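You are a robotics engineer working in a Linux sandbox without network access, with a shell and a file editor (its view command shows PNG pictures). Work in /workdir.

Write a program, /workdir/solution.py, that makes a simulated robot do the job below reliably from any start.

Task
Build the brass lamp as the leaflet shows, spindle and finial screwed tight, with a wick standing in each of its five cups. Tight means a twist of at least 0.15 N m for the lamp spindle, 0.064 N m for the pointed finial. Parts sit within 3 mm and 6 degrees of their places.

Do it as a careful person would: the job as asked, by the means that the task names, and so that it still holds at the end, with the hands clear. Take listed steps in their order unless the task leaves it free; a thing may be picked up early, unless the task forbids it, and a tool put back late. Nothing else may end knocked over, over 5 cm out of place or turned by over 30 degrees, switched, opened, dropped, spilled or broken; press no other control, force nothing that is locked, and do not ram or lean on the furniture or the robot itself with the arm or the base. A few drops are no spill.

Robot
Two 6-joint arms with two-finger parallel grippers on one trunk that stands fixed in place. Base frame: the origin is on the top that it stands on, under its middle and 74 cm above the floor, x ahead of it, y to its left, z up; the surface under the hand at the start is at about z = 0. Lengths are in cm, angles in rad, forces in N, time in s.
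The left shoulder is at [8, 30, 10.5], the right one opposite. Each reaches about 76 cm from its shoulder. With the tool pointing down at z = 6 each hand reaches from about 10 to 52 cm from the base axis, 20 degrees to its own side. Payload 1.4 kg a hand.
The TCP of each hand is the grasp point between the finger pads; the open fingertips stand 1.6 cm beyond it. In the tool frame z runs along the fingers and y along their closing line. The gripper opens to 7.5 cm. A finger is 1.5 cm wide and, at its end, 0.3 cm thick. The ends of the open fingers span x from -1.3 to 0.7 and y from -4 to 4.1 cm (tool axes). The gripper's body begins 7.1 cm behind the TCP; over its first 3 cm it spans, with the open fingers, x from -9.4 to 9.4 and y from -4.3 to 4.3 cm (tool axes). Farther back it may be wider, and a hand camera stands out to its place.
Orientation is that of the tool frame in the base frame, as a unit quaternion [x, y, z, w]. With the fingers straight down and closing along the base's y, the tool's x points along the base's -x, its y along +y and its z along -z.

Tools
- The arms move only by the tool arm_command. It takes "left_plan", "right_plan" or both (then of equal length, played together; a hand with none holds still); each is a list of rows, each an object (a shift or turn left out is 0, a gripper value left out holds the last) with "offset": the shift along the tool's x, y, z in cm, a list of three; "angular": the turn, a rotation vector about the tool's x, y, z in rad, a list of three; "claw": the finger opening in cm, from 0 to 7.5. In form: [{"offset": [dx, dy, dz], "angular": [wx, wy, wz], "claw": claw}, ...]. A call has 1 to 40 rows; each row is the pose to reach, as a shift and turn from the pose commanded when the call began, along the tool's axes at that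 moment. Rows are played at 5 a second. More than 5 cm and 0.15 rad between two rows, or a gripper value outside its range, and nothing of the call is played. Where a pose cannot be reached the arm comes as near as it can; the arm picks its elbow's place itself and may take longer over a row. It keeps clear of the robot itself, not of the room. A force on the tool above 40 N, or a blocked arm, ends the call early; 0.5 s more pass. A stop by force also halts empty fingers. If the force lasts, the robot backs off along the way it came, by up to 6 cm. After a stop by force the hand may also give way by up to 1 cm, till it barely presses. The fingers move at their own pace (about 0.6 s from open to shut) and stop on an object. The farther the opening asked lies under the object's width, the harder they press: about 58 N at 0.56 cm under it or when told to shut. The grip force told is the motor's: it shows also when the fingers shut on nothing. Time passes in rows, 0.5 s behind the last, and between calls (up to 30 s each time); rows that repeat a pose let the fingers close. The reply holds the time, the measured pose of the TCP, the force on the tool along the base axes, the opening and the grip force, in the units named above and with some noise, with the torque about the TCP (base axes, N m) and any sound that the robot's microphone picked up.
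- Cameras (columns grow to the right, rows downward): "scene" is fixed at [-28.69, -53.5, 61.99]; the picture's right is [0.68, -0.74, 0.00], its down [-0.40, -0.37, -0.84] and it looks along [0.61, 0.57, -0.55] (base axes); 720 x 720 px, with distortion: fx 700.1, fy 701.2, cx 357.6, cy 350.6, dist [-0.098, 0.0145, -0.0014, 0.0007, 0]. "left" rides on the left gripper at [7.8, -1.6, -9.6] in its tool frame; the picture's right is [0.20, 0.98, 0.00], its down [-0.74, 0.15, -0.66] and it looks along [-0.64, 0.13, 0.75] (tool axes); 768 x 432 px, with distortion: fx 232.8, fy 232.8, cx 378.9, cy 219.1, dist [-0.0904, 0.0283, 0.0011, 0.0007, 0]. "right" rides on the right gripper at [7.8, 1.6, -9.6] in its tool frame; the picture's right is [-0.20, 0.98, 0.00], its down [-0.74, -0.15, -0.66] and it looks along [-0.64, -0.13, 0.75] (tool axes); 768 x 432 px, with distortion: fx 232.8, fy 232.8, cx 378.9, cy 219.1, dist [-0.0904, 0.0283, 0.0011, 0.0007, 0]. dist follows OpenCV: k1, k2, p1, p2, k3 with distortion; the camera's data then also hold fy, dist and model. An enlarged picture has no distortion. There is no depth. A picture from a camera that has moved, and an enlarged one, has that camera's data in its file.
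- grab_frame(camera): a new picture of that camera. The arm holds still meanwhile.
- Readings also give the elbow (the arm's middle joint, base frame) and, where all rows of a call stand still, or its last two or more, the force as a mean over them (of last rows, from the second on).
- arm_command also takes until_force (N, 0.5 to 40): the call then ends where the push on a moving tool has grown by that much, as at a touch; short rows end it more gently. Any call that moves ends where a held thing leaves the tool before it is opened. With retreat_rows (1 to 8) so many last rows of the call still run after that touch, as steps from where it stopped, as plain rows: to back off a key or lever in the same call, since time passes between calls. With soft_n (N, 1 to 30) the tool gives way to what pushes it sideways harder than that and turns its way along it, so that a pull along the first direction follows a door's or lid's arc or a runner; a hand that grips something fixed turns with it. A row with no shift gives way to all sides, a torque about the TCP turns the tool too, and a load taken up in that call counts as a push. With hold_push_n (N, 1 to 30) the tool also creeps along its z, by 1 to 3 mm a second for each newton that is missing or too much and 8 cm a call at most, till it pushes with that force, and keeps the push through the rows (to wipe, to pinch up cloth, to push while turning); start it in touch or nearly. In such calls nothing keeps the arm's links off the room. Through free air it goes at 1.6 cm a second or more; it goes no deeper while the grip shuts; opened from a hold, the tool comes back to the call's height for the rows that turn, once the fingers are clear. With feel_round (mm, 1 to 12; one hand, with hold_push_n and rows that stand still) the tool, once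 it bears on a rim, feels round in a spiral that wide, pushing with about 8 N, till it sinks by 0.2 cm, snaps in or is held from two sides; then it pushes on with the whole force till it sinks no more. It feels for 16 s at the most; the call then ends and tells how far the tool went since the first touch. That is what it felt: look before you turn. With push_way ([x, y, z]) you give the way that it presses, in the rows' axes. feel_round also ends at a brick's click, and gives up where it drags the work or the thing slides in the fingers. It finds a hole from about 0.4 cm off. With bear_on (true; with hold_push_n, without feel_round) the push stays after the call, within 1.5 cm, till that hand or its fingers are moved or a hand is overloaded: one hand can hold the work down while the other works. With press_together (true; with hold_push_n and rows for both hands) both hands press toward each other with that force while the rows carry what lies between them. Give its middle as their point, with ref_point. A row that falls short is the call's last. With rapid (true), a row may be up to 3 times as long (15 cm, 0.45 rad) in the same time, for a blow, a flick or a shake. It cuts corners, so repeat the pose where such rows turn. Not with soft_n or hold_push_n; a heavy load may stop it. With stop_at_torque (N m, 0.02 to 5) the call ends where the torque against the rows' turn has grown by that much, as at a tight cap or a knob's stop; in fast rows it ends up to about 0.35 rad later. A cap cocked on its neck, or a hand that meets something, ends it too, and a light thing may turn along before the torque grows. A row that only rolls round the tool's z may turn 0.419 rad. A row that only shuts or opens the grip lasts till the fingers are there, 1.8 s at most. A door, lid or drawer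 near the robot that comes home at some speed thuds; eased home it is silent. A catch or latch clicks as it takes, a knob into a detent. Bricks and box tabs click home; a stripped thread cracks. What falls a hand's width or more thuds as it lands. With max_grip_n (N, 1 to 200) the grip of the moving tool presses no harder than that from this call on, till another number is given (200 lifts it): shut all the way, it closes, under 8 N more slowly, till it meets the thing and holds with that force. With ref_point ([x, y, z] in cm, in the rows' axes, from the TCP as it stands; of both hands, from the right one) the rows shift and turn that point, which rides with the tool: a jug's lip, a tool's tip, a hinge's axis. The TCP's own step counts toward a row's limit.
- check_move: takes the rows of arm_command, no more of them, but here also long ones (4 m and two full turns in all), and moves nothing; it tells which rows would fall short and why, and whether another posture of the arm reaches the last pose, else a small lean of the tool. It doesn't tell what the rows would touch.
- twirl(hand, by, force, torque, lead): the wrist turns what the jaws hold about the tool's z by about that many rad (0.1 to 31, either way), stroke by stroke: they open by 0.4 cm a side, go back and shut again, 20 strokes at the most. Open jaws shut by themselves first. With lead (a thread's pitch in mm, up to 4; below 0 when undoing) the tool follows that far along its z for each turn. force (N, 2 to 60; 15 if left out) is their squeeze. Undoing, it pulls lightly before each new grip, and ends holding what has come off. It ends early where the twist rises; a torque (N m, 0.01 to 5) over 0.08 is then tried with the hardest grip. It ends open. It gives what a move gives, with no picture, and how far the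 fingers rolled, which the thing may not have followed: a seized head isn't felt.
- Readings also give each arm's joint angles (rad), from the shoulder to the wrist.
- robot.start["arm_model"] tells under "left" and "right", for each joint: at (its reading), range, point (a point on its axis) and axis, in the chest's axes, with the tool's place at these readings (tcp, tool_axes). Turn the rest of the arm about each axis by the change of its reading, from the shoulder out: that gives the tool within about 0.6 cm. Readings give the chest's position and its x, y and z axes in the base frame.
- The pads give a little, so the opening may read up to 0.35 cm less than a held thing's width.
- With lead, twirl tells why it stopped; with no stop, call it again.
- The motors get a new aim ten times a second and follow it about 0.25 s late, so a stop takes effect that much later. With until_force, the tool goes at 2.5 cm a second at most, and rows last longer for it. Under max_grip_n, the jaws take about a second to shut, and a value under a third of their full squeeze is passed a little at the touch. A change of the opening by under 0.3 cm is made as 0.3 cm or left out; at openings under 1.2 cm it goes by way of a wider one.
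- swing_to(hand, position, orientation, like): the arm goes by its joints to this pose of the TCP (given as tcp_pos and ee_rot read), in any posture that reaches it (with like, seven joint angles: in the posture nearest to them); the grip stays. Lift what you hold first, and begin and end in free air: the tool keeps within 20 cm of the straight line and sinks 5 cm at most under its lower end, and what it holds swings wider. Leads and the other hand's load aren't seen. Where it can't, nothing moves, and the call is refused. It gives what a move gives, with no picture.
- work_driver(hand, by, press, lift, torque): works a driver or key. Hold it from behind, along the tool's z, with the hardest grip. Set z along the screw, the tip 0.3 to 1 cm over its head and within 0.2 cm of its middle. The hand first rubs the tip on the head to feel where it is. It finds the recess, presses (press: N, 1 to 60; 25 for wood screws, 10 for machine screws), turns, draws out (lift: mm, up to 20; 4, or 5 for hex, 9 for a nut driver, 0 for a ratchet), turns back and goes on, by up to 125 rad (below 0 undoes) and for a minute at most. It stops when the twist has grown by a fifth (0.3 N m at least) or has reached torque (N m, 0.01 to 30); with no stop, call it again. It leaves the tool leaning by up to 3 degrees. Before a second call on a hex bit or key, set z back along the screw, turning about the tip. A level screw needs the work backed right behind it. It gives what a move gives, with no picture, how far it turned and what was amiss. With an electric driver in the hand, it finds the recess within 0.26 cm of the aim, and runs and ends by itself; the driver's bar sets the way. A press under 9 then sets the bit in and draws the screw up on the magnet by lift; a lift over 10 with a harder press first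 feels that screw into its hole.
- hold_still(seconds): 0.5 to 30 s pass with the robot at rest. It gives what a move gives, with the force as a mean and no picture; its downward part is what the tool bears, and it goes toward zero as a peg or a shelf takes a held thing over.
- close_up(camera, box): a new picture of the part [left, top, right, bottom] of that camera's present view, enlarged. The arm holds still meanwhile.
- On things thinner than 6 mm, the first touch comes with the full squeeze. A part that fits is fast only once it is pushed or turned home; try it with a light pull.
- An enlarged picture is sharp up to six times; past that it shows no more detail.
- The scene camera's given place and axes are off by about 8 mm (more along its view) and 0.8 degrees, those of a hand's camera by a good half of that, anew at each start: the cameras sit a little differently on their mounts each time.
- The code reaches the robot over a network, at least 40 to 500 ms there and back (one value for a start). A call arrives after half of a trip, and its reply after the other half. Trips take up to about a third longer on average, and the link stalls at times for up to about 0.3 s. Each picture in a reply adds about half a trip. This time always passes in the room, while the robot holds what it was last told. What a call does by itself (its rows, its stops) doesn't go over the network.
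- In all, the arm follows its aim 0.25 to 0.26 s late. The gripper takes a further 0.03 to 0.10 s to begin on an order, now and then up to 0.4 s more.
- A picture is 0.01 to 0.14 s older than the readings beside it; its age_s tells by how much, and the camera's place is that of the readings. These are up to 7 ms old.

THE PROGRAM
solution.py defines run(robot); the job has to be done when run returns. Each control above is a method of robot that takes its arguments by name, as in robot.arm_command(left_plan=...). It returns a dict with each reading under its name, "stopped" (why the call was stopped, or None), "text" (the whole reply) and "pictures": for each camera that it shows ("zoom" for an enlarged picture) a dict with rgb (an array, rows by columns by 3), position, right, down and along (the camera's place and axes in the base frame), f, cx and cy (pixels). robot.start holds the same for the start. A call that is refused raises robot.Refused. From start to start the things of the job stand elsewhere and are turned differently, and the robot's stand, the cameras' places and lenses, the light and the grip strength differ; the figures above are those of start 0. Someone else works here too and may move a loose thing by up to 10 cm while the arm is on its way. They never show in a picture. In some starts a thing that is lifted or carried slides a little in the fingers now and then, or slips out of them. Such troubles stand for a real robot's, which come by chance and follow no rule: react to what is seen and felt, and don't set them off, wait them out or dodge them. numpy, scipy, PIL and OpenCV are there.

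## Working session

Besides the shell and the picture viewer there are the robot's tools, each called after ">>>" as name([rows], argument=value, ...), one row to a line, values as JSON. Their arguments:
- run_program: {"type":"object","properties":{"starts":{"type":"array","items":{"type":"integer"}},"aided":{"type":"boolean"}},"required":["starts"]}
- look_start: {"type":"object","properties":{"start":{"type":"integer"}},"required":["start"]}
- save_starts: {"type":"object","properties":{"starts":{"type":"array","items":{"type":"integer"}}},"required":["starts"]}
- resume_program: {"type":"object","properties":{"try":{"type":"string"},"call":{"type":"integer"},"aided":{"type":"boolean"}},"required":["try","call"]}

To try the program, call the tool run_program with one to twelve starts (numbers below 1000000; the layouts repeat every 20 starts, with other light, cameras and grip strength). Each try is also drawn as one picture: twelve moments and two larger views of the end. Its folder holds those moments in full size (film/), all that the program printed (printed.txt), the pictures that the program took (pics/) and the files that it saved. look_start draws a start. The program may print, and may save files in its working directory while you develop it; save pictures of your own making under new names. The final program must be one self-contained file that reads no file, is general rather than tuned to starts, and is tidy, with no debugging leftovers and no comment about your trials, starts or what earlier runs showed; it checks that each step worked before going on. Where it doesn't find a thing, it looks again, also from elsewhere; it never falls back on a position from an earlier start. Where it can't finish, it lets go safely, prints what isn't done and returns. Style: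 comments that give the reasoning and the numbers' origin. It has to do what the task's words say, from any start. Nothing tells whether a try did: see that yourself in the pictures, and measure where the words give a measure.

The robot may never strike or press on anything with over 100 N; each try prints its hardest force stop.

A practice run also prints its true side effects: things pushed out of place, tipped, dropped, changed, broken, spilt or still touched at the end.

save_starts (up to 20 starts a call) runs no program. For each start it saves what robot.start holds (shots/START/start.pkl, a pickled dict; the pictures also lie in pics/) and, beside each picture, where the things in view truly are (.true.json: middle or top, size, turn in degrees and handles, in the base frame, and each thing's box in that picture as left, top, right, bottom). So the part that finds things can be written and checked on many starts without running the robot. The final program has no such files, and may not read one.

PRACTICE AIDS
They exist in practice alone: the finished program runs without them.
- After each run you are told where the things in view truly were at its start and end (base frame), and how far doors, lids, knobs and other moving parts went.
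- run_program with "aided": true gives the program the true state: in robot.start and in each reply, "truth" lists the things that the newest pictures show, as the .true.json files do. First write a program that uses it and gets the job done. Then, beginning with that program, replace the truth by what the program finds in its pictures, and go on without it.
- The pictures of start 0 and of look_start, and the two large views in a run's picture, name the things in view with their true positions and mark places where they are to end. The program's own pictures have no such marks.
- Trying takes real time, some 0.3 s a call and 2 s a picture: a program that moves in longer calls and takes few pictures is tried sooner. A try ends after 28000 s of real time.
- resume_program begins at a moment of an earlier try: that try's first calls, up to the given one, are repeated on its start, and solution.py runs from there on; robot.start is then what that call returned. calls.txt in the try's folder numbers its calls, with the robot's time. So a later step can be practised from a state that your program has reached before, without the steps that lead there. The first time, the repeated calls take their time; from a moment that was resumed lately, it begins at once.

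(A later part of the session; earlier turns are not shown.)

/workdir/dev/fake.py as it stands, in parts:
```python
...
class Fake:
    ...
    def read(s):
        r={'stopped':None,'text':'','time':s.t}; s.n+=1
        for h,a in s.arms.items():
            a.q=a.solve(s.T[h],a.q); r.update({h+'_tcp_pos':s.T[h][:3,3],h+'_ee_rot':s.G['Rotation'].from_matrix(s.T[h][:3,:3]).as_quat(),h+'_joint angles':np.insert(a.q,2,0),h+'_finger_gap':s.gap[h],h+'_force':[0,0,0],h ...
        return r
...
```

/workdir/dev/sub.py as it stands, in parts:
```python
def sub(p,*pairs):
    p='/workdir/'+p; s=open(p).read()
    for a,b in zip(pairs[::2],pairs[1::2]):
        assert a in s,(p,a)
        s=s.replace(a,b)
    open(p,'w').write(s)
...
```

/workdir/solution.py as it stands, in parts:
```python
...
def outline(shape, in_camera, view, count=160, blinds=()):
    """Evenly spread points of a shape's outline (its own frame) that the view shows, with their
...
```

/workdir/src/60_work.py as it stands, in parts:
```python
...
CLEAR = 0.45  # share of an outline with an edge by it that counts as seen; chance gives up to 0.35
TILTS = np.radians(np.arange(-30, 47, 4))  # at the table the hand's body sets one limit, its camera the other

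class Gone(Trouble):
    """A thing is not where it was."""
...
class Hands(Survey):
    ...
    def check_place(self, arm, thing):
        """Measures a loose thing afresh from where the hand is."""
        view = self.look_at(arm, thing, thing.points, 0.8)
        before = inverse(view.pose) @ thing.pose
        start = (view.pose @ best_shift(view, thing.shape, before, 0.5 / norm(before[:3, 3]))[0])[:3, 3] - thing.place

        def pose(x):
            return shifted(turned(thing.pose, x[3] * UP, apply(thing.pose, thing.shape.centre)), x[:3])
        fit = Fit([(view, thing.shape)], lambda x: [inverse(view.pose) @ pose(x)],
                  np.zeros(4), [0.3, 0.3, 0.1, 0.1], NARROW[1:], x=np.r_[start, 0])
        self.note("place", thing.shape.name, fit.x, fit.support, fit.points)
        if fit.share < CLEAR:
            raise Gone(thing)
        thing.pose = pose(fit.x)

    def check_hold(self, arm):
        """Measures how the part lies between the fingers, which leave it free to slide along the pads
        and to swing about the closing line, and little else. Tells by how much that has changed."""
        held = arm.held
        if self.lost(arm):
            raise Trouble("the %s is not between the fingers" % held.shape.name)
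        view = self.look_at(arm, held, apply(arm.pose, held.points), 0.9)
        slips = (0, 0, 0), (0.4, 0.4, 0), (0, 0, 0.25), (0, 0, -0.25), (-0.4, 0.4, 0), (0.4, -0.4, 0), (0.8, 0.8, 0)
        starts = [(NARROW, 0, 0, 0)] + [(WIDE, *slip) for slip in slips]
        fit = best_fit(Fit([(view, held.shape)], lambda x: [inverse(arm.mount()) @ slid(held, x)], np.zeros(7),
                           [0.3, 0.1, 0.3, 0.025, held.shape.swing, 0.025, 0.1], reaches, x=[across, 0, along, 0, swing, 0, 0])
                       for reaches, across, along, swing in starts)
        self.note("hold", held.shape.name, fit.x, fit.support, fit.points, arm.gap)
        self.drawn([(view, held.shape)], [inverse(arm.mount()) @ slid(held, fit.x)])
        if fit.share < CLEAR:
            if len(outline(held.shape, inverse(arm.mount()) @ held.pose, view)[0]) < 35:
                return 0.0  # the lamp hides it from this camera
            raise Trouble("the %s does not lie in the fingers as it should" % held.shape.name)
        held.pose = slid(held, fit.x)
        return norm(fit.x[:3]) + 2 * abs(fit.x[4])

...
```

```bash
cd /workdir; ls runs/026_start102/pics | grep -E "^(65[2-6]|68[0-4]|71[0-3]|73[7-9]|74[0-5])" | grep png; python3 - <<'E'
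import cv2,glob,numpy as np
fs=[f for n in('653','655','683','711','741') for f in glob.glob(f'runs/026_start102/pics/{n}_*.png')]
print(fs)
ims=[cv2.resize(cv2.imread(f),(400,400))[::-1,::-1] for f in fs]
cv2.imwrite('/tmp/m.png',np.hstack(ims))
E
cat src/10_vision.py | sed -n 60,308p
```

```text
654_left.png
682_right.png
683_zoom.png
684_left.png
711_right.png
712_zoom.png
713_left.png
740_right.png
741_zoom.png
742_left.png
['runs/026_start102/pics/683_zoom.png', 'runs/026_start102/pics/711_right.png', 'runs/026_start102/pics/741_zoom.png']
        self.tint = None if tint is None else np.array(tint, np.float32)
        self.points = np.vstack(self.solids)
        self.radius = float(np.hypot(self.points[:, 0], self.points[:, 1]).max())
        self.height = float(self.points[:, 2].max())
        self.middle = (self.points.min(0) + self.points.max(0)) / 2
        self.bound = float(np.linalg.norm(self.points - self.middle, axis=1).max())
        self.faces = None

    def hides(self, eye, points, grow=0.07):
        """Which of the points (own frame) lie behind or in the shape, grown a little, as seen from eye."""
        ways = points - eye
        nearest = np.clip(ways @ (self.middle - eye) / (ways ** 2).sum(1), 0, 1)
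        near = np.linalg.norm(eye + nearest[:, None] * ways - self.middle, axis=1) < self.bound + grow
        hidden = np.zeros(len(points), bool)
        if near.any():
            if self.faces is None:
                self.faces = [np.unique(ConvexHull(s).equations.round(4), axis=0) for s in self.solids]
            for faces in self.faces:
                rate = ways[near] @ faces[:, :3].T + 1e-12
                crossing = (grow - faces[:, 3] - faces[:, :3] @ eye) / rate
                enters, leaves = np.where(rate < 0, crossing, 0).max(1), np.where(rate > 0, crossing, 1).min(1)
                hidden[near] |= np.maximum(enters, 0) < np.minimum(leaves, 1)
        return hidden


def lathe(profile, sides=48, at=(0.0, 0.0)):
    """The convex solids of a turned part from its (radius, height) profile, bottom to top."""
    a = np.arange(sides) * 2 * np.pi / sides
    rings = [np.c_[at[0] + r * np.cos(a), at[1] + r * np.sin(a), np.full(sides, z)] for r, z in profile]
    solids, first = [], 0
    for i in range(1, len(profile)):
        if i + 1 < len(profile):
            u, v = np.subtract(profile[i], profile[i - 1]), np.subtract(profile[i + 1], profile[i])
            if u[0] * v[1] - u[1] * v[0] >= 0:  # still convex here
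                continue
        if profile[i][1] > profile[first][1]:
            solids.append(np.vstack(rings[first:i + 1]))
        first = i
    return solids


class View:
    """A picture with its lens and the pose of its camera."""

    def __init__(self, picture, pose):
        self.smooth = cv2.GaussianBlur(np.ascontiguousarray(picture["rgb"][:, :, :3], np.float32), (0, 0), 0.7)
        self.size = np.array(self.smooth.shape[1::-1])
        self.f = np.array([picture["f"], picture.get("fy", picture["f"])], float)
        self.c = np.array([picture["cx"], picture["cy"]], float) - 0.5  # a pixel's middle lies at its index + 0.5
        self.dist = np.array(picture.get("dist", np.zeros(5)), float)
        self.pose = pose
        self.blinds = []  # (shape, its pose in the camera's frame) of what may hide other things
        self.plain = 0.0  # the weight of edges that lack a thing's tint

    def trusting(self):
        """The view for things whose places are known well enough to trust any edge there: at a grazing
        angle brass mirrors without any tint."""
        view = copy.copy(self)
        view.plain = 0.3
        return view

    def contrast(self, drop, tint):
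        """The strength of an edge across which log(R, G, B) drops by so much, from inside to outside."""
        size = np.linalg.norm(drop, axis=-1)
        return 0.7 * size if tint is None else np.maximum(drop @ tint, 0) + self.plain * size

    def pixels(self, xy):
        k1, k2, p1, p2, k3 = self.dist
        x, y = xy[..., 0], xy[..., 1]
        r2 = x * x + y * y
        k = 1 + r2 * (k1 + r2 * (k2 + r2 * k3))
        return np.stack([x * k + 2 * p1 * x * y + p2 * (r2 + 2 * x * x),
                         y * k + p1 * (r2 + 2 * y * y) + 2 * p2 * x * y], -1) * self.f + self.c

    def project(self, points):
        return self.pixels(flatten(apply(inverse(self.pose), points)))

    def holds(self, uv, margin=2):
        return ((uv > margin) & (uv < self.size - 1 - margin)).all(-1)

    def shows(self, seen, blinds, grow=0.07):
        """Which points, given in the camera's frame, are in the picture and not hidden."""
        xy = flatten(seen)
        keep = (seen[:, 2] > 1) & (np.abs(xy) < 2.2).all(1) & self.holds(self.pixels(xy), 3)
        for blind, pose in blinds:
            if keep.any():
                back = inverse(pose)
                keep[keep] = ~blind.hides(back[:3, 3], apply(back, seen[keep]), grow)
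        return keep


def flatten(points):
    return points[..., :2] / np.maximum(points[..., 2:], 0.5)


def hull(xy):
    """Indices of a convex hull's corners, and its sides' outward normals and offsets."""
    index = cv2.convexHull((xy * 1000).astype(np.float32), returnPoints=False)[:, 0]
    side = np.roll(xy[index], -1, 0) - xy[index]
    normal = np.c_[side[:, 1], -side[:, 0]] / np.maximum(np.linalg.norm(side, axis=1), 1e-12)[:, None]
    return index, normal, (normal * xy[index]).sum(1)


def outline(shape, in_camera, view, count=160, blinds=()):
    """Evenly spread points of a shape's outline (its own frame) that the view shows, with their
    outward normals in the picture."""
    flats = [flatten(apply(in_camera, s)) for s in shape.solids]
    hulls = [hull(xy) for xy in flats]
    whole = np.vstack(flats)
    step = max(np.ptp(np.clip(whole, -2, 2), axis=0).sum() * 2 / count, 1.5 / view.f[0])
    points, normals = [], []
    for i, (index, normal, _) in enumerate(hulls):
        ends = shape.solids[i][np.r_[index, index[0]]]
        depth = np.maximum(apply(in_camera, ends)[:, 2], 0.5)
        run = np.r_[0, np.cumsum(np.linalg.norm(np.diff(flats[i][np.r_[index, index[0]]], axis=0), axis=1))]
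        s = np.arange(step / 2, run[-1], step)
        k = np.searchsorted(run, s) - 1
        w = (s - run[k]) / (run[k + 1] - run[k])
        w = w * depth[k] / (w * depth[k] + (1 - w) * depth[k + 1])
        p, n = ends[k] + w[:, None] * (ends[k + 1] - ends[k]), normal[k]
        outside = flatten(apply(in_camera, p)) + n * 1.5 / view.f[0]
        keep = np.ones(len(p), bool)
        for j, (_, a, b) in enumerate(hulls):
            if j != i:
                keep &= (outside @ a.T - b).max(1) > 0
        points.append(p[keep])
        normals.append(n[keep])
    points, normals = np.vstack(points), np.vstack(normals)
    others = [(blind, pose) for blind, pose in view.blinds + list(blinds)
              if blind is not shape or norm(pose[:3, 3] - in_camera[:3, 3]) > 2.5]
    # No edge is to be found before a thing of the same colour either, so those rays are drawn out.
    alike = [(blind, pose) for blind, pose in others if shape.tint is not None and np.array_equal(blind.tint, shape.tint)]
    seen = apply(in_camera, points)
    keep = view.shows(seen, [pair for pair in others if not any(pair is same for same in alike)])
    keep[keep] = view.shows(3 * seen[keep], alike)
    return points[keep], normals[keep]


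def sample(image, uv):
    uv = uv.astype(np.float32)
    return cv2.remap(image, uv[..., 0], uv[..., 1], cv2.INTER_LINEAR, borderMode=cv2.BORDER_REPLICATE)


def edge_strength(view, tint, xy, normals, reach):
    """Across each outline point, one pixel apart out to reach: colours and strength of edge."""
    steps = np.arange(-reach - 3, reach + 4) / view.f[0]
    along = np.c_[-normals[:, 1], normals[:, 0]] / view.f[0]
    colours = 0
    for side in (-1, 0, 1):
        uv = view.pixels((xy + side * along)[:, None] + normals[:, None] * steps[:, None])
        colours = colours + sample(view.smooth, uv) / 3
    logs = np.log(colours + 12)  # the 12 keeps the grain of dark places down
    drop = (logs[:, 1:-5] + logs[:, 2:-4] - logs[:, 4:-2] - logs[:, 5:-1]) / 2
    return colours, view.contrast(drop, tint)


def find_edges(view, tint, xy, normals, reach):
    """How far out along each normal (pixels) the edge lies, and how clear it is (0 to 1)."""
    colours, strength = edge_strength(view, tint, xy, normals, reach)
    offsets = np.arange(-reach, reach + 1)
    rows = np.arange(len(xy))[:, None]
    peak = np.argmax(np.sqrt(strength) * (1 - 0.5 * (offsets / reach) ** 2), 1)
    # The edge lies where the colour is half way from inside to outside; logs would bias it.
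    near = colours[rows, peak[:, None] + np.arange(7)]
    change = near[:, 6] - near[:, 0]
    rise = np.maximum((np.diff(near, axis=1) * change[:, None]).sum(2), 0) ** 2 + 1e-9
    offset = offsets[peak] + (rise * (np.arange(6) - 2.5)).sum(1) / rise.sum(1)
    return offset, np.clip((strength[rows[:, 0], peak] - 0.04) / 0.12, 0, 1)


def best_shift(view, shape, in_camera, reach, blinds=()):
    """The turn of the line of sight, up to reach (rad), that lays the outline best on the
    picture's edges. Gives the moved pose and the mean strength of those edges."""
    points, normals = outline(shape, in_camera, view, 120, blinds)
    if len(points) < 8:
        return in_camera, 0.0
    xy = flatten(apply(in_camera, points))
    step = max(reach / 16, 1 / view.f[0])
    grid = np.arange(-reach, reach + step / 2, step)
    shifts = np.stack(np.meshgrid(grid, grid), -1).reshape(-1, 2)
    logs = np.log(cv2.GaussianBlur(view.smooth, (0, 0), 0.55 * step * view.f[0]) + 12)
    moved = xy + shifts[:, None]
    inner, outer = (sample(logs, view.pixels(moved + side * step * normals)) for side in (-1, 1))
    score = np.tanh(view.contrast(inner - outer, shape.tint) / 0.25).mean(1)
    best = int(np.argmax(score - 0.05 * (shifts ** 2).sum(1) / reach ** 2))
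    middle = apply(in_camera, points).mean(0)
    return shifted(in_camera, np.r_[shifts[best], 0] * middle[2]), float(score[best])


class Fit:
    """Moves parameters x until the outlines of shapes lie on the edges in pictures.

    sights: (view, shape) pairs; poses(x): each shape's pose in its camera's frame; spread: how far
    each parameter is expected to lie from prior; reaches: the search width of each round, in pixels.
    Afterwards support tells for each sight which share of its outline has a clear edge close by."""

    def __init__(self, sights, poses, prior, spread, reaches=(12, 8, 5, 3, 3), x=None, blinds=None, count=160):
        prior, spread = np.array(prior, float), np.array(spread, float)
        x = prior.copy() if x is None else np.array(x, float)
        for reach in reaches:
            now = np.array(poses(x))
            moved = np.array([poses(x + step) for step in np.eye(len(x)) * 1e-5])
            rates = (moved - now)[:, :, :3] / 1e-5
            rows, misses, weights, owners = [], [], [], []
            for k, (view, shape) in enumerate(sights):
                points, normals = outline(shape, now[k], view, count, blinds(x, k) if blinds else ())
                if not len(points):
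                    continue
                seen = apply(now[k], points)
                xy = flatten(seen)
                miss, weight = find_edges(view, shape.tint, xy, normals, reach)
                slope = np.c_[normals, -(normals * xy).sum(1)] * view.f[0] / seen[:, 2:]
                rows.append(np.einsum("ni,pij,nj->np", slope, rates[:, k], np.c_[points, np.ones(len(points))], optimize=True))
                misses.append(miss)
                weights.append(weight)
                owners.append(np.full(len(miss), k))
            if not rows:
                rows, misses, weights, owners = [np.zeros((0, len(x)))], [np.zeros(0)], [np.zeros(0)], [np.zeros(0, int)]
            J, miss, weight, owner = np.vstack(rows), np.hstack(misses), np.hstack(weights), np.hstack(owners)
            step = np.zeros(len(x))
            for width in (1.0, 0.6, 0.4, 0.3):
                scale = max(width * reach, 1.0)
                # Neighbouring points err together, so each counts as if it were good to 2 pixels only.
                w = weight / (1 + ((miss - J @ step) / scale) ** 2) ** 2 / max(2.0, scale) ** 2
                H = (J.T * w) @ J + np.diag(spread ** -2.0)
                step = np.linalg.solve(H, (J.T * w) @ miss + (prior - x) / spread ** 2)
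            x = x + step
        left = miss - J @ step
        good = weight * (np.abs(left) < 2.0)
        self.x = x
        self.points = np.bincount(owner, minlength=len(sights))
        self.support = np.bincount(owner, good, len(sights)) / np.maximum(self.points, 1)
        self.share = float(good.sum() / max(len(good), 40))  # of all outlines; a few points prove nothing


def best_fit(fits, enough=0.85):
    """The best supported of several fits. A later one has to be clearly better than an earlier one."""
    best = None
    for fit in fits:
        if best is None or fit.share > best.share + 0.03:
            best = fit
        if best.share > enough:
            break
    return best


# In an enlarged picture a millimetre is about 10 pixels. The narrow search is the safer where
# things are as expected, the wide one finds them from 4 mm off.
NARROW, WIDE = (20, 14, 10, 7, 5, 4), (40, 28, 18, 12, 8, 5, 4)
```

```bash
cd /workdir; ls runs/026_start102/pics | grep -E "^(6[4-9]|7[0-7])" | grep png | tr '\n' ' '; python3 - <<'E'
import cv2,glob,numpy as np
fs=[f'runs/026_start102/pics/{n}.png' for n in('683_zoom','712_zoom','741_zoom')]
ims=[cv2.resize(cv2.imread(f),(400,400))[::-1,::-1] for f in fs]
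cv2.imwrite('/tmp/m.png',np.hstack(ims))
E
grep -E "^7[3-5][0-9] " runs/026_start102/notes.txt | grep -E "grasp|place|hold" | cut -c1-170; grep -n "def look" -A32 src/30_motion.py
```

```text
640_right.png 641_zoom.png 642_left.png 645_right.png 646_zoom.png 647_left.png 650_right.png 651_zoom.png 654_left.png 658_left.png 659_right.png 660_zoom.png 662_zoom.png 668_zoom.png 669_left.png 673_left.png 679_left.png 682_right.png 683_zoom.png 684_left.png 687_right.png 688_zoom.png 689_left.png 692_right.png 693_zoom.png 696_left.png 700_left.png 701_right.png 702_zoom.png 704_zoom.png 708_left.png 711_right.png 712_zoom.png 713_left.png 716_right.png 717_zoom.png 718_left.png 721_right.png 722_zoom.png 724_left.png 728_left.png 729_right.png 730_zoom.png 732_zoom.png 736_left.png 740_right.png 741_zoom.png 742_left.png 746_right.png 747_zoom.png 748_left.png 751_right.png 752_zoom.png 754_left.png 758_left.png 759_right.png 760_zoom.png 762_zoom.png 766_left.png 769_right.png 770_zoom.png 771_left.png 774_right.png 775_zoom.png 776_left.png 736 1118s grasp ghee wick [-15.52  42.  ]
738 1118s place ghee wick [-0.06 -0.06 -0.11 -0.05] [0.95] [129]
740 1122s place ghee wick [ 0.15 -0.09  0.09 -0.01] [0.86] [47]
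745 1130s hold ghee wick [ 0.04 -0.02 -0.07 -0.   -0.02 -0.   -0.01] [0.91] [79] 1.52
175:    def look(self, arm, points=None, margin=0.5):
176-        """A picture of a hand's camera: the whole, or enlarged round points with a margin in cm."""
177-        if points is None:
178-            picture = self.call("grab_frame", camera=arm.side)["pictures"][arm.side]
179-        else:
180-            wide = View(self.robot.start["pictures"][arm.side], arm.pose @ arm.mount())
181-            uv = np.clip(wide.project(points), 0, wide.size)
182-            pad = margin * wide.f[0] / norm(np.mean(points, 0) - wide.pose[:3, 3])
183-            # A sixth of the picture is the smallest box that still gains detail.
184-            half = wide.size / 2 * np.clip(((np.ptp(uv, axis=0) + 2 * pad) / wide.size).max(), 1 / 6, 0.95)
185-            middle = np.clip((uv.min(0) + uv.max(0)) / 2, half, wide.size - half)
186-            box = [int(v) for v in np.r_[middle - half, middle + half]]
187-            picture = self.call("close_up", camera=arm.side, box=box)["pictures"]["zoom"]
188-        return self.view(arm, picture)
189-
190-    def view(self, arm, picture):
191-        view, other = View(picture, arm.pose @ arm.mount()), self.other(arm)
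192-        view.arm, view.q, view.gap, view.tool = arm, arm.q, arm.gap, arm.pose
193-        view.enlarged = picture["f"] > 1.02 * self.robot.start["pictures"][arm.side]["f"]
194-        other_hand = [apply(other.pose, solid) for solid in gripper(other.gap, 0.12).solids]
195-        rest = Shape(other_hand + arm_solids(arm) + arm_solids(other), DARK)
196-        view.blinds = [(gripper(arm.gap), inverse(arm.mount())), (rest, inverse(view.pose))]
197-        return view
```

View /tmp/m.png

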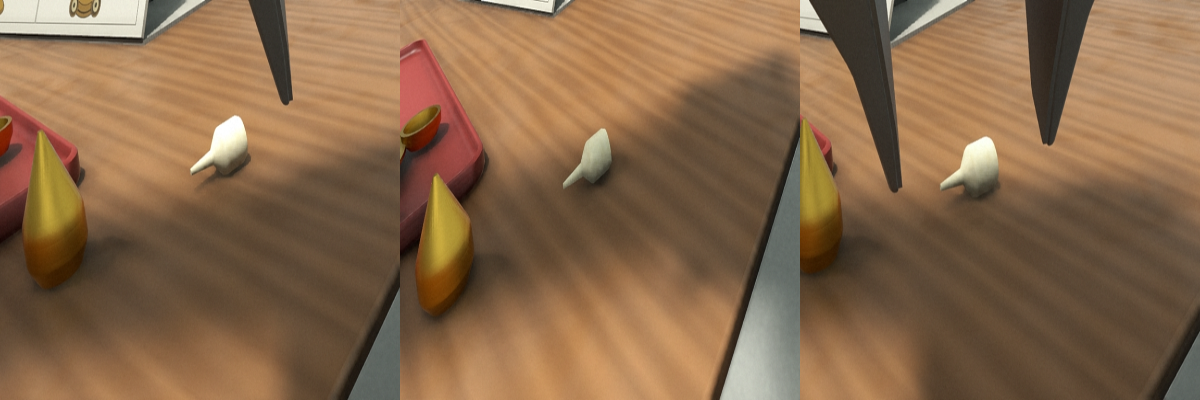

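```bash
cd /workdir; python3 - <<'E'
import cv2,glob,numpy as np
fs=[f'runs/026_start102/pics/{n}.png' for n in('660_zoom','662_zoom','704_zoom','732_zoom','760_zoom','762_zoom')]
ims=[cv2.resize(cv2.imread(f),(512,288))[::-1,::-1] for f in fs]
cv2.imwrite('/tmp/m.png',np.vstack([np.hstack(ims[:3]),np.hstack(ims[3:])]))
E
```

```text
(no output)
```

View /tmp/m.png

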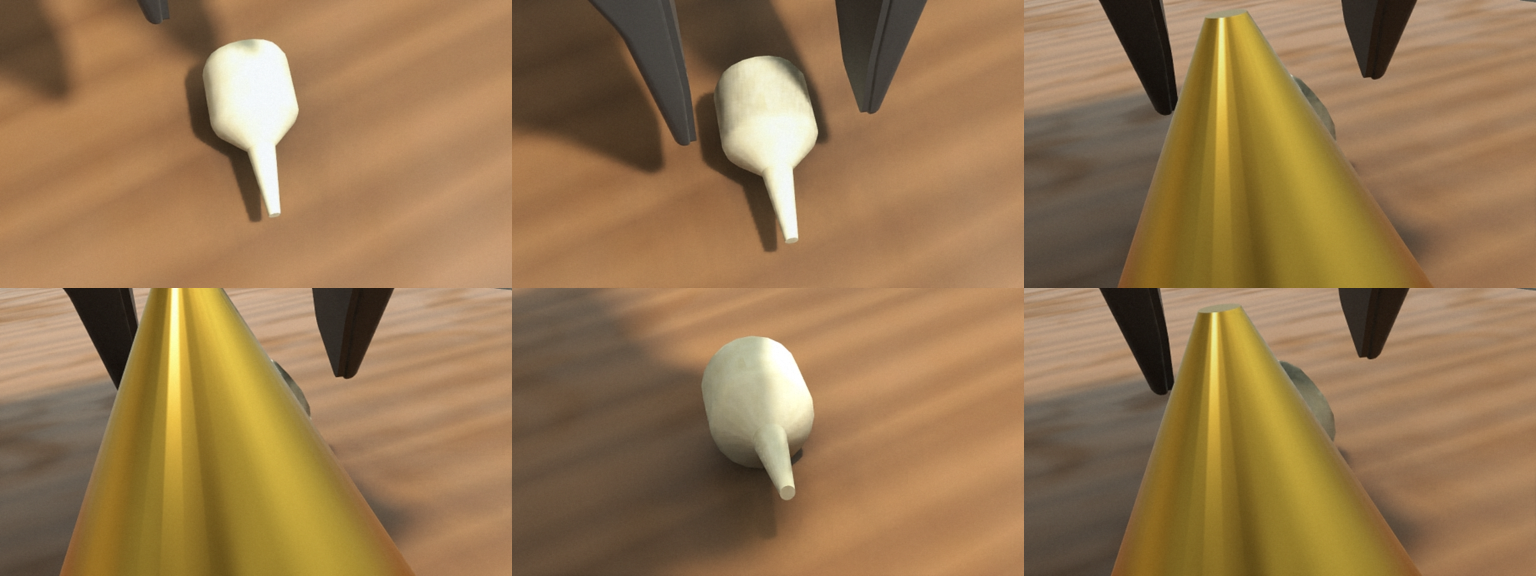

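```bash
cd /workdir; export OMP_NUM_THREADS=1; python3 - <<'E'
exec(open('/workdir/dev/sub.py').read())
sub('src/60_work.py','''        if fit.share < CLEAR:
            raise Gone(thing)
        thing.pose = pose(fit.x)
''','''        if fit.share >= CLEAR:
            thing.pose = pose(fit.x)
        elif len(outline(thing.shape, before, view)[0]) >= GLIMPSE:  # or else a neighbour hides it from here
            raise Gone(thing)
''','''view)[0]) < 35:
                return 0.0''','''view)[0]) < GLIMPSE:
                return 0.0''','''TILTS = np.radians(np.arange(-30''','''GLIMPSE = 35  # points of an outline, about a quarter of them; if fewer are in view, they prove nothing
TILTS = np.radians(np.arange(-30''')
E
dev/mk.sh; timeout 500 python3 dev/t11.py 3 2>&1 | tail -2 | cut -c1-200; python3 dev/final.py; cp solution.py /tmp/final_027.py; grep -v "^$" runs/024_start104/printed.txt | head; grep -v "^$" runs/024_start106/printed.txt | head
```

```text
3 28s sim 654 checks 52 W drip -27/46 (4.2) bell -77/46 (1.6) vase -19/34 (2.1) flut -30/34 (0.2) W wide -55/34 (0.2) lotu -11/34 (0.2) W five 0/42 (0.2) W lamp -23/46 sweep t46 126 W poin 16/42 sweep
unknown set() unused globals set()
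2357 lines; longest 128 over 130: 0 over 140: 0
[]
Trouble with the lotus piece: the lotus piece is not where it should be.
Trouble with the lotus piece: the lotus piece is not where it should be.
The lamp is built.
Trouble with the ghee wick: the ghee wick is not where it should be.
The lamp is built.
```

>>> run_program(starts=[108,109,110,111,112,113,114,115])

```text
start 108: the program ran to its end; ended at 1795 s after 972 calls; force stops 0; side effects: none; picture: runs/027_start108/film.png
truly, at the start (base frame, cm): lamp foot middle [36.8, 7.5, 9.2], turned 173.0 degrees; drip dish middle [36.1, 39.8, 1.2], turned -102.0 degrees; bell piece middle [23.3, 27.7, 1.5], turned -102.0 degrees; vase piece middle [35.0, 24.7, 2.0], turned -102.0 degrees; fluted ball middle [25.8, 43.5, 1.4], turned -102.0 degrees; wide ring middle [24.8, 35.5, 1.0], turned -102.0 degrees; lotus piece middle [31.7, 30.8, 1.5], turned -102.0 degrees; five-cup oil dish middle [36.9, -25.7, 1.1], turned -87.0 degrees; ghee wick middle [25.3, -10.5, 1.9], turned 93.0 degrees; ghee wick middle [25.6, -15.5, 1.9], turned 93.0 degrees; ghee wick middle [25.9, -20.5, 1.9], turned 93.0 degrees; ghee wick middle [26.2, -25.5, 1.9], turned 93.0 degrees; ghee wick middle [26.5, -30.5, 1.9], turned 93.0 degrees; lamp spindle middle [39.1, -11.3, 2.6], turned 93.0 degrees; pointed finial middle [32.6, -11.6, 2.4], turned 93.0 degrees; red tray middle [30.8, 34.3, 0.6], turned -102.0 degrees
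truly, at the end (base frame, cm): lamp foot middle [36.8, 7.4, 9.2], turned 173.0 degrees; drip dish middle [36.7, 7.4, 4.0], turned -170.0 degrees; bell piece middle [36.8, 7.4, 5.9], turned -71.0 degrees; vase piece middle [36.8, 7.4, 8.6], turned -129.0 degrees; fluted ball middle [36.7, 7.5, 11.2], turned -153.0 degrees; wide ring middle [36.8, 7.4, 12.8], turned -112.0 degrees; lotus piece middle [36.8, 7.5, 14.5], turned -144.0 degrees; five-cup oil dish middle [37.2, 7.8, 16.3], turned -47.0 degrees; ghee wick middle [40.4, 11.0, 17.8], turned 128.0 degrees; ghee wick middle [34.5, 12.1, 17.8], turned 152.0 degrees; ghee wick middle [41.3, 4.8, 17.8], turned 160.0 degrees; ghee wick middle [31.6, 6.6, 17.8], turned 173.0 degrees; ghee wick middle [35.7, 2.2, 17.8], turned -180.0 degrees; lamp spindle middle [36.8, 7.4, 19.1], turned 60.0 degrees; pointed finial middle [36.8, 7.4, 22.4], turned 138.0 degrees; red tray middle [30.8, 34.3, 0.6], turned -102.0 degrees
The lamp is built.

start 109: the program ran to its end; ended at 1574 s after 897 calls; force stops 0; side effects: none; picture: runs/027_start109/film.png
truly, at the start (base frame, cm): lamp foot middle [29.8, 6.8, 9.2], turned -92.0 degrees; drip dish middle [34.0, 37.6, 1.2], turned -88.0 degrees; bell piece middle [24.5, 22.8, 1.5], turned -88.0 degrees; vase piece middle [36.5, 22.7, 2.0], turned -88.0 degrees; fluted ball middle [23.2, 38.8, 1.4], turned -88.0 degrees; wide ring middle [24.0, 30.8, 1.0], turned -88.0 degrees; lotus piece middle [31.8, 27.9, 1.5], turned -88.0 degrees; five-cup oil dish middle [32.7, -27.6, 1.1], turned -98.0 degrees; ghee wick middle [24.3, -10.5, 1.9], turned 82.0 degrees; ghee wick middle [23.6, -15.4, 1.9], turned 82.0 degrees; ghee wick middle [22.9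, -20.4, 1.9], turned 82.0 degrees; lamp spindle middle [37.6, -13.8, 2.6], turned 82.0 degrees; pointed finial middle [31.2, -12.9, 2.4], turned 82.0 degrees; red tray middle [30.2, 31.0, 0.6], turned -88.0 degrees; red tray middle [30.0, -21.4, 0.6], turned -98.0 degrees; lamp leaflet middle [58.4, 0.0, 13.3], turned -100.0 degrees
truly, at the end (base frame, cm): lamp foot middle [29.8, 6.8, 9.2], turned -92.0 degrees; drip dish middle [29.7, 6.8, 4.0], turned -138.0 degrees; bell piece middle [29.8, 6.8, 5.9], turned -64.0 degrees; vase piece middle [29.7, 6.8, 8.6], turned -121.0 degrees; fluted ball middle [29.7, 6.8, 11.2], turned -117.0 degrees; wide ring middle [29.7, 6.8, 12.8], turned -91.0 degrees; lotus piece middle [29.7, 6.8, 14.5], turned -132.0 degrees; five-cup oil dish middle [30.1, 7.2, 16.3], turned -36.0 degrees; ghee wick middle [32.8, 11.0, 17.8], turned 112.0 degrees; ghee wick middle [26.7, 11.0, 17.8], turned 132.0 degrees; ghee wick middle [34.7, 5.1, 17.8], turned 150.0 degrees; ghee wick middle [24.8, 5.1, 17.8], turned -171.0 degrees; ghee wick middle [29.8, 1.4, 17.8], turned -162.0 degrees; lamp spindle middle [29.8, 6.8, 19.1], turned 97.0 degrees; pointed finial middle [29.8, 6.8, 22.4], turned 111.0 degrees; red tray middle [30.3, 31.0, 0.6], turned -88.0 degrees
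The lamp is built.

start 110: the program ran to its end; ended at 4148 s after 2518 calls; force stops 0; side effects: none; picture: runs/027_start110/film.png
truly, at the start (base frame, cm): lamp foot middle [34.9, 11.9, 9.2], turned -6.0 degrees; drip dish middle [35.5, 41.9, 1.2], turned -90.0 degrees; bell piece middle [25.5, 27.5, 1.5], turned -90.0 degrees; vase piece middle [37.5, 27.0, 2.0], turned -90.0 degrees; fluted ball middle [24.7, 43.5, 1.4], turned -90.0 degrees; wide ring middle [25.3, 35.5, 1.0], turned -90.0 degrees; lotus piece middle [33.0, 32.3, 1.5], turned -90.0 degrees; five-cup oil dish middle [34.2, -19.4, 1.1], turned -95.0 degrees; ghee wick middle [24.9, -2.8, 1.9], turned 85.0 degrees; ghee wick middle [24.4, -7.8, 1.9], turned 85.0 degrees; ghee wick middle [24.0, -12.7, 1.9], turned 85.0 degrees; ghee wick middle [23.6, -17.7, 1.9], turned 85.0 degrees; lamp spindle middle [38.4, -5.4, 2.6], turned 85.0 degrees; pointed finial middle [31.9, -4.9, 2.4], turned 85.0 degrees; red tray middle [31.5, 35.5, 0.6], turned -90.0 degrees; red tray middle [31.2, -13.4, 0.6], turned -95.0 degrees
truly, at the end (base frame, cm): lamp foot middle [34.9, 11.9, 9.2], turned -6.0 degrees; drip dish middle [34.9, 11.8, 4.0], turned -121.0 degrees; bell piece middle [35.0, 11.8, 5.9], turned -165.0 degrees; vase piece middle [35.0, 11.9, 8.6], turned -117.0 degrees; fluted ball middle [35.0, 11.9, 11.2], turned 176.0 degrees; wide ring middle [34.9, 11.8, 12.8], turned -90.0 degrees; lotus piece middle [34.9, 11.8, 14.5], turned -130.0 degrees; five-cup oil dish middle [35.3, 12.2, 16.3], turned -41.0 degrees; ghee wick middle [38.3, 15.7, 17.8], turned 122.0 degrees; ghee wick middle [32.1, 16.3, 17.8], turned 119.0 degrees; ghee wick middle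 [29.8, 10.6, 17.8], turned -112.0 degrees; ghee wick middle [36.8, 5.6, 1.5], turned 62.0 degrees; ghee wick middle [39.7, 9.9, 17.8], turned 172.0 degrees; lamp spindle middle [34.9, 11.9, 19.1], turned 9.0 degrees; pointed finial middle [34.9, 11.9, 22.4], turned 109.0 degrees; red tray middle [31.5, 35.5, 0.6], turned -90.0 degrees
Trouble with the ghee wick: the ghee wick is not where it should be.
Trouble with the ghee wick: the ghee wick does not lie in the fingers as it should.
Trouble with the ghee wick: stopped in row 6 (right hand): the held thing left the tool; the commanded pose is now the measured one.
Trouble with the ghee wick: the ghee wick is not where it should be.
Trouble with the ghee wick: the ghee wick cannot be taken.
Trouble with the ghee wick: the ghee wick cannot be taken.
Trouble with the ghee wick: the ghee wick cannot be taken.
Trouble with the ghee wick: the ghee wick cannot be taken.
Trouble with the ghee wick: the ghee wick cannot be taken.
Trouble with the ghee wick: the ghee wick cannot be taken.
Trouble with the ghee wick: the ghee wick is not found.
Trouble with the ghee wick: the ghee wick is not found.
Trouble with the ghee wick: the ghee wick is not found.
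Stopped, because the ghee wick is not found. Not in place: ghee wick.

start 111: the program ran to its end; ended at 1587 s after 932 calls; force stops 0; side effects: none; picture: runs/027_start111/film.png
truly, at the start (base frame, cm): lamp foot middle [26.5, 7.3, 9.2], turned 1.0 degrees; drip dish middle [34.9, 38.3, 1.2], turned -94.0 degrees; bell piece middle [24.0, 24.5, 1.5], turned -94.0 degrees; vase piece middle [35.9, 23.2, 2.0], turned -94.0 degrees; fluted ball middle [24.3, 40.5, 1.4], turned -94.0 degrees; wide ring middle [24.3, 32.5, 1.0], turned -94.0 degrees; lotus piece middle [31.8, 28.8, 1.5], turned -94.0 degrees; five-cup oil dish middle [34.0, -25.2, 1.1], turned -99.0 degrees; ghee wick middle [26.0, -7.9, 1.9], turned 81.0 degrees; ghee wick middle [25.2, -12.8, 1.9], turned 81.0 degrees; ghee wick middle [24.3, -17.7, 1.9], turned 81.0 degrees; ghee wick middle [23.5, -22.7, 1.9], turned 81.0 degrees; ghee wick middle [22.7, -27.6, 1.9], turned 81.0 degrees; lamp spindle middle [39.2, -11.6, 2.6], turned 81.0 degrees; pointed finial middle [32.8, -10.5, 2.4], turned 81.0 degrees; red tray middle [30.5, 32.1, 0.6], turned -94.0 degrees
truly, at the end (base frame, cm): lamp foot middle [26.5, 7.3, 9.2], turned 0.0 degrees; drip dish middle [26.4, 7.2, 4.0], turned -137.0 degrees; bell piece middle [26.5, 7.3, 5.9], turned 179.0 degrees; vase piece middle [26.5, 7.3, 8.6], turned -132.0 degrees; fluted ball middle [26.5, 7.3, 11.2], turned 146.0 degrees; wide ring middle [26.5, 7.3, 12.8], turned -148.0 degrees; lotus piece middle [26.5, 7.3, 14.5], turned -144.0 degrees; five-cup oil dish middle [26.8, 7.7, 16.3], turned -48.0 degrees; ghee wick middle [30.2, 10.9, 17.8], turned 93.0 degrees; ghee wick middle [24.2, 12.0, 17.8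], turned 102.0 degrees; ghee wick middle [30.8, 4.6, 17.8], turned 136.0 degrees; ghee wick middle [21.2, 6.8, 17.8], turned 169.0 degrees; ghee wick middle [25.3, 2.1, 17.8], turned -168.0 degrees; lamp spindle middle [26.5, 7.3, 19.1], turned 101.0 degrees; pointed finial middle [26.5, 7.3, 22.4], turned 115.0 degrees; red tray middle [30.5, 32.1, 0.6], turned -94.0 degrees
Trouble with the wide ring: stopped in row 6 (left hand): the held thing left the tool; the commanded pose is now the measured one.
The lamp is built.

start 112: the program ran to its end; ended at 1621 s after 983 calls; force stops 0; side effects: none; picture: runs/027_start112/film.png
truly, at the start (base frame, cm): lamp foot middle [32.4, 7.2, 9.2], turned 28.0 degrees; drip dish middle [35.5, 36.9, 1.2], turned -90.0 degrees; bell piece middle [25.5, 22.5, 1.5], turned -90.0 degrees; vase piece middle [37.5, 22.0, 2.0], turned -90.0 degrees; fluted ball middle [24.7, 38.5, 1.4], turned -90.0 degrees; wide ring middle [25.3, 30.5, 1.0], turned -90.0 degrees; lotus piece middle [33.0, 27.3, 1.5], turned -90.0 degrees; five-cup oil dish middle [34.6, -22.0, 1.1], turned -87.0 degrees; ghee wick middle [23.2, -6.7, 1.9], turned 93.0 degrees; ghee wick middle [23.4, -11.7, 1.9], turned 93.0 degrees; ghee wick middle [23.7, -16.7, 1.9], turned 93.0 degrees; ghee wick middle [23.9, -21.7, 1.9], turned 93.0 degrees; ghee wick middle [24.1, -26.7, 1.9], turned 93.0 degrees; lamp spindle middle [37.0, -7.6, 2.6], turned 93.0 degrees; pointed finial middle [30.5, -7.9, 2.4], turned 93.0 degrees; red tray middle [31.5, 30.5, 0.6], turned -90.0 degrees
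truly, at the end (base frame, cm): lamp foot middle [25.6, 8.2, 9.2], turned 28.0 degrees; drip dish middle [25.5, 8.2, 4.0], turned -139.0 degrees; bell piece middle [25.6, 8.3, 5.9], turned -68.0 degrees; vase piece middle [25.6, 8.3, 8.6], turned -124.0 degrees; fluted ball middle [25.6, 8.2, 11.2], turned -126.0 degrees; wide ring middle [25.6, 8.2, 12.8], turned -93.0 degrees; lotus piece middle [25.6, 8.2, 14.5], turned -134.0 degrees; five-cup oil dish middle [25.9, 8.7, 16.3], turned -42.0 degrees; ghee wick middle [29.0, 12.3, 17.8], turned 119.0 degrees; ghee wick middle [22.8, 12.8, 17.8], turned 119.0 degrees; ghee wick middle [30.2, 6.0, 17.8], turned 136.0 degrees; ghee wick middle [20.4, 7.2, 17.8], turned 171.0 degrees; ghee wick middle [25.1, 3.1, 17.8], turned -169.0 degrees; lamp spindle middle [25.6, 8.2, 19.1], turned 107.0 degrees; pointed finial middle [25.6, 8.2, 22.4], turned 117.0 degrees; red tray middle [31.5, 30.5, 0.6], turned -90.0 degrees
The lamp is built.

start 113: the program ran to its end; ended at 1837 s after 936 calls; force stops 0; side effects: none; picture: runs/027_start113/film.png
truly, at the start (base frame, cm): lamp foot middle [27.8, 2.8, 9.2], turned 160.0 degrees; drip dish middle [35.3, 32.3, 1.2], turned -89.0 degrees; bell piece middle [25.5, 17.7, 1.5], turned -89.0 degrees; vase piece middle [37.5, 17.4, 2.0], turned -89.0 degrees; fluted ball middle [24.5, 33.7, 1.4], turned -89.0 degrees; wide ring middle [25.2, 25.7, 1.0], turned -89.0 degrees; lotus piece middle [32.9, 22.6, 1.5], turned -89.0 degrees; five-cup oil dish middle [33.7, -30.1, 1.1], turned -96.0 degrees; ghee wick middle [24.6, -13.3, 1.9], turned 84.0 degrees; ghee wick middle [24.1, -18.3, 1.9], turned 84.0 degrees; ghee wick middle [22.6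, -33.2, 1.9], turned 84.0 degrees; lamp spindle middle [38.1, -16.2, 2.6], turned 84.0 degrees; pointed finial middle [31.6, -15.5, 2.4], turned 84.0 degrees; red tray middle [31.4, 25.8, 0.6], turned -89.0 degrees; red tray middle [30.8, -24.0, 0.6], turned -96.0 degrees; lamp leaflet middle [56.6, 2.1, 13.3], turned -96.0 degrees
truly, at the end (base frame, cm): lamp foot middle [27.7, 2.9, 9.2], turned 160.0 degrees; drip dish middle [27.7, 2.8, 4.0], turned -147.0 degrees; bell piece middle [27.8, 2.9, 5.9], turned -61.0 degrees; vase piece middle [27.8, 2.9, 8.6], turned -119.0 degrees; fluted ball middle [27.7, 2.9, 11.2], turned -105.0 degrees; wide ring middle [27.7, 2.9, 12.8], turned -178.0 degrees; lotus piece middle [27.7, 2.9, 14.5], turned -111.0 degrees; five-cup oil dish middle [27.9, 3.4, 16.3], turned -21.0 degrees; ghee wick middle [29.5, 7.7, 17.8], turned 108.0 degrees; ghee wick middle [32.9, 2.6, 17.8], turned 155.0 degrees; ghee wick middle [23.6, 6.1, 17.8], turned 176.0 degrees; ghee wick middle [29.1, -2.1, 17.8], turned -172.0 degrees; ghee wick middle [23.2, -0.1, 17.8], turned -146.0 degrees; lamp spindle middle [27.7, 2.9, 19.1], turned 107.0 degrees; pointed finial middle [27.7, 2.9, 22.4], turned 138.0 degrees; red tray middle [31.4, 25.8, 0.6], turned -89.0 degrees
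Trouble with the lotus piece: the lotus piece is not where it should be.
The lamp is built.

start 114: the program ran to its end; ended at 2074 s after 1173 calls; force stops 0; side effects: none; picture: runs/027_start114/film.png
truly, at the start (base frame, cm): lamp foot middle [30.3, 12.0, 9.2], turned 146.0 degrees; drip dish middle [29.4, 41.9, 1.2], turned -91.0 degrees; bell piece middle [19.3, 27.6, 1.5], turned -91.0 degrees; vase piece middle [31.2, 26.9, 2.0], turned -91.0 degrees; fluted ball middle [18.7, 43.6, 1.4], turned -91.0 degrees; wide ring middle [19.2, 35.6, 1.0], turned -91.0 degrees; lotus piece middle [26.8, 32.3, 1.5], turned -91.0 degrees; five-cup oil dish middle [30.3, -19.2, 1.1], turned -91.0 degrees; ghee wick middle [20.0, -3.1, 1.9], turned 89.0 degrees; ghee wick middle [19.9, -8.1, 1.9], turned 89.0 degrees; ghee wick middle [19.8, -13.1, 1.9], turned 89.0 degrees; ghee wick middle [19.7, -18.1, 1.9], turned 89.0 degrees; ghee wick middle [19.5, -23.1, 1.9], turned 89.0 degrees; lamp spindle middle [33.7, -5.0, 2.6], turned 89.0 degrees; pointed finial middle [27.2, -4.8, 2.4], turned 89.0 degrees; red tray middle [25.4, 35.5, 0.6], turned -91.0 degrees
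truly, at the end (base frame, cm): lamp foot middle [30.3, 12.0, 9.2], turned 146.0 degrees; drip dish middle [30.2, 12.0, 4.0], turned -158.0 degrees; bell piece middle [30.2, 12.0, 5.9], turned 141.0 degrees; vase piece middle [30.3, 12.0, 8.6], turned -124.0 degrees; fluted ball middle [30.3, 12.0, 11.2], turned -133.0 degrees; wide ring middle [30.3, 12.0, 12.8], turned 155.0 degrees; lotus piece middle [30.2, 12.0, 14.5], turned -175.0 degrees; five-cup oil dish middle [30.5, 12.5, 16.3], turned -22.0 degrees; ghee wick middle [32.2, 16.8, 17.8], turned 129.0 degrees; ghee wick middle [26.4, 15.4, 17.8], turned 132.0 degrees; ghee wick middle [35.4, 11.7, 17.8], turned 148.0 degrees; ghee wick middle [25.8, 9.3, 17.8], turned 159.0 degrees; ghee wick middle [31.5, 6.9, 17.8], turned -172.0 degrees; lamp spindle middle [30.3, 12.0, 19.1], turned 67.0 degrees; pointed finial middle [30.3, 12.0, 22.4], turned 142.0 degrees; red tray middle [25.4, 35.5, 0.6], turned -91.0 degrees
Trouble with the bell piece: stopped in row 10 (left hand): the held thing left the tool; the commanded pose is now the measured one.
Trouble with the bell piece: stopped in row 14 (left hand): the held thing left the tool; the commanded pose is now the measured one.
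Trouble with the lamp spindle: the lamp spindle does not get tight.
The lamp is built.

start 115: the program ran to its end; ended at 1720 s after 910 calls; force stops 0; side effects: none; picture: runs/027_start115/film.png
truly, at the start (base frame, cm): lamp foot middle [37.0, -3.4, 9.2], turned -95.0 degrees; drip dish middle [35.1, 27.0, 1.2], turned -91.0 degrees; bell piece middle [24.9, 12.7, 1.5], turned -91.0 degrees; vase piece middle [36.9, 12.0, 2.0], turned -91.0 degrees; fluted ball middle [24.4, 28.7, 1.4], turned -91.0 degrees; wide ring middle [24.8, 20.7, 1.0], turned -91.0 degrees; lotus piece middle [32.5, 17.4, 1.5], turned -91.0 degrees; five-cup oil dish middle [35.2, -36.0, 1.1], turned -86.0 degrees; ghee wick middle [23.5, -20.9, 1.9], turned 94.0 degrees; ghee wick middle [23.8, -25.9, 1.9], turned 94.0 degrees; ghee wick middle [24.2, -30.9, 1.9], turned 94.0 degrees; ghee wick middle [24.5, -35.8, 1.9], turned 94.0 degrees; ghee wick middle [24.8, -40.8, 1.9], turned 94.0 degrees; lamp spindle middle [37.3, -21.5, 2.6], turned 94.0 degrees; pointed finial middle [30.8, -21.9, 2.4], turned 94.0 degrees; red tray middle [31.3, -30.4, 0.6], turned -86.0 degrees
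truly, at the end (base frame, cm): lamp foot middle [37.0, -3.4, 9.2], turned -95.0 degrees; drip dish middle [36.9, -3.4, 4.0], turned -109.0 degrees; bell piece middle [37.0, -3.4, 5.9], turned -61.0 degrees; vase piece middle [37.0, -3.3, 8.6], turned -108.0 degrees; fluted ball middle [37.0, -3.4, 11.2], turned -89.0 degrees; wide ring middle [36.9, -3.3, 12.8], turned -162.0 degrees; lotus piece middle [37.0, -3.4, 14.5], turned -114.0 degrees; five-cup oil dish middle [37.3, -3.1, 16.3], turned -49.0 degrees; ghee wick middle [40.7, 0.0, 17.8], turned 124.0 degrees; ghee wick middle [34.9, 1.5, 17.8], turned 167.0 degrees; ghee wick middle [41.3, -6.2, 17.8], turned -173.0 degrees; ghee wick middle [31.7, -4.0, 17.8], turned -156.0 degrees; ghee wick middle [35.7, -8.6, 17.8], turned 172.0 degrees; lamp spindle middle [37.0, -3.4, 19.1], turned 136.0 degrees; pointed finial middle [37.0, -3.4, 22.4], turned 167.0 degrees; red tray middle [31.3, -30.4, 0.6], turned -86.0 degrees
The lamp is built.
```

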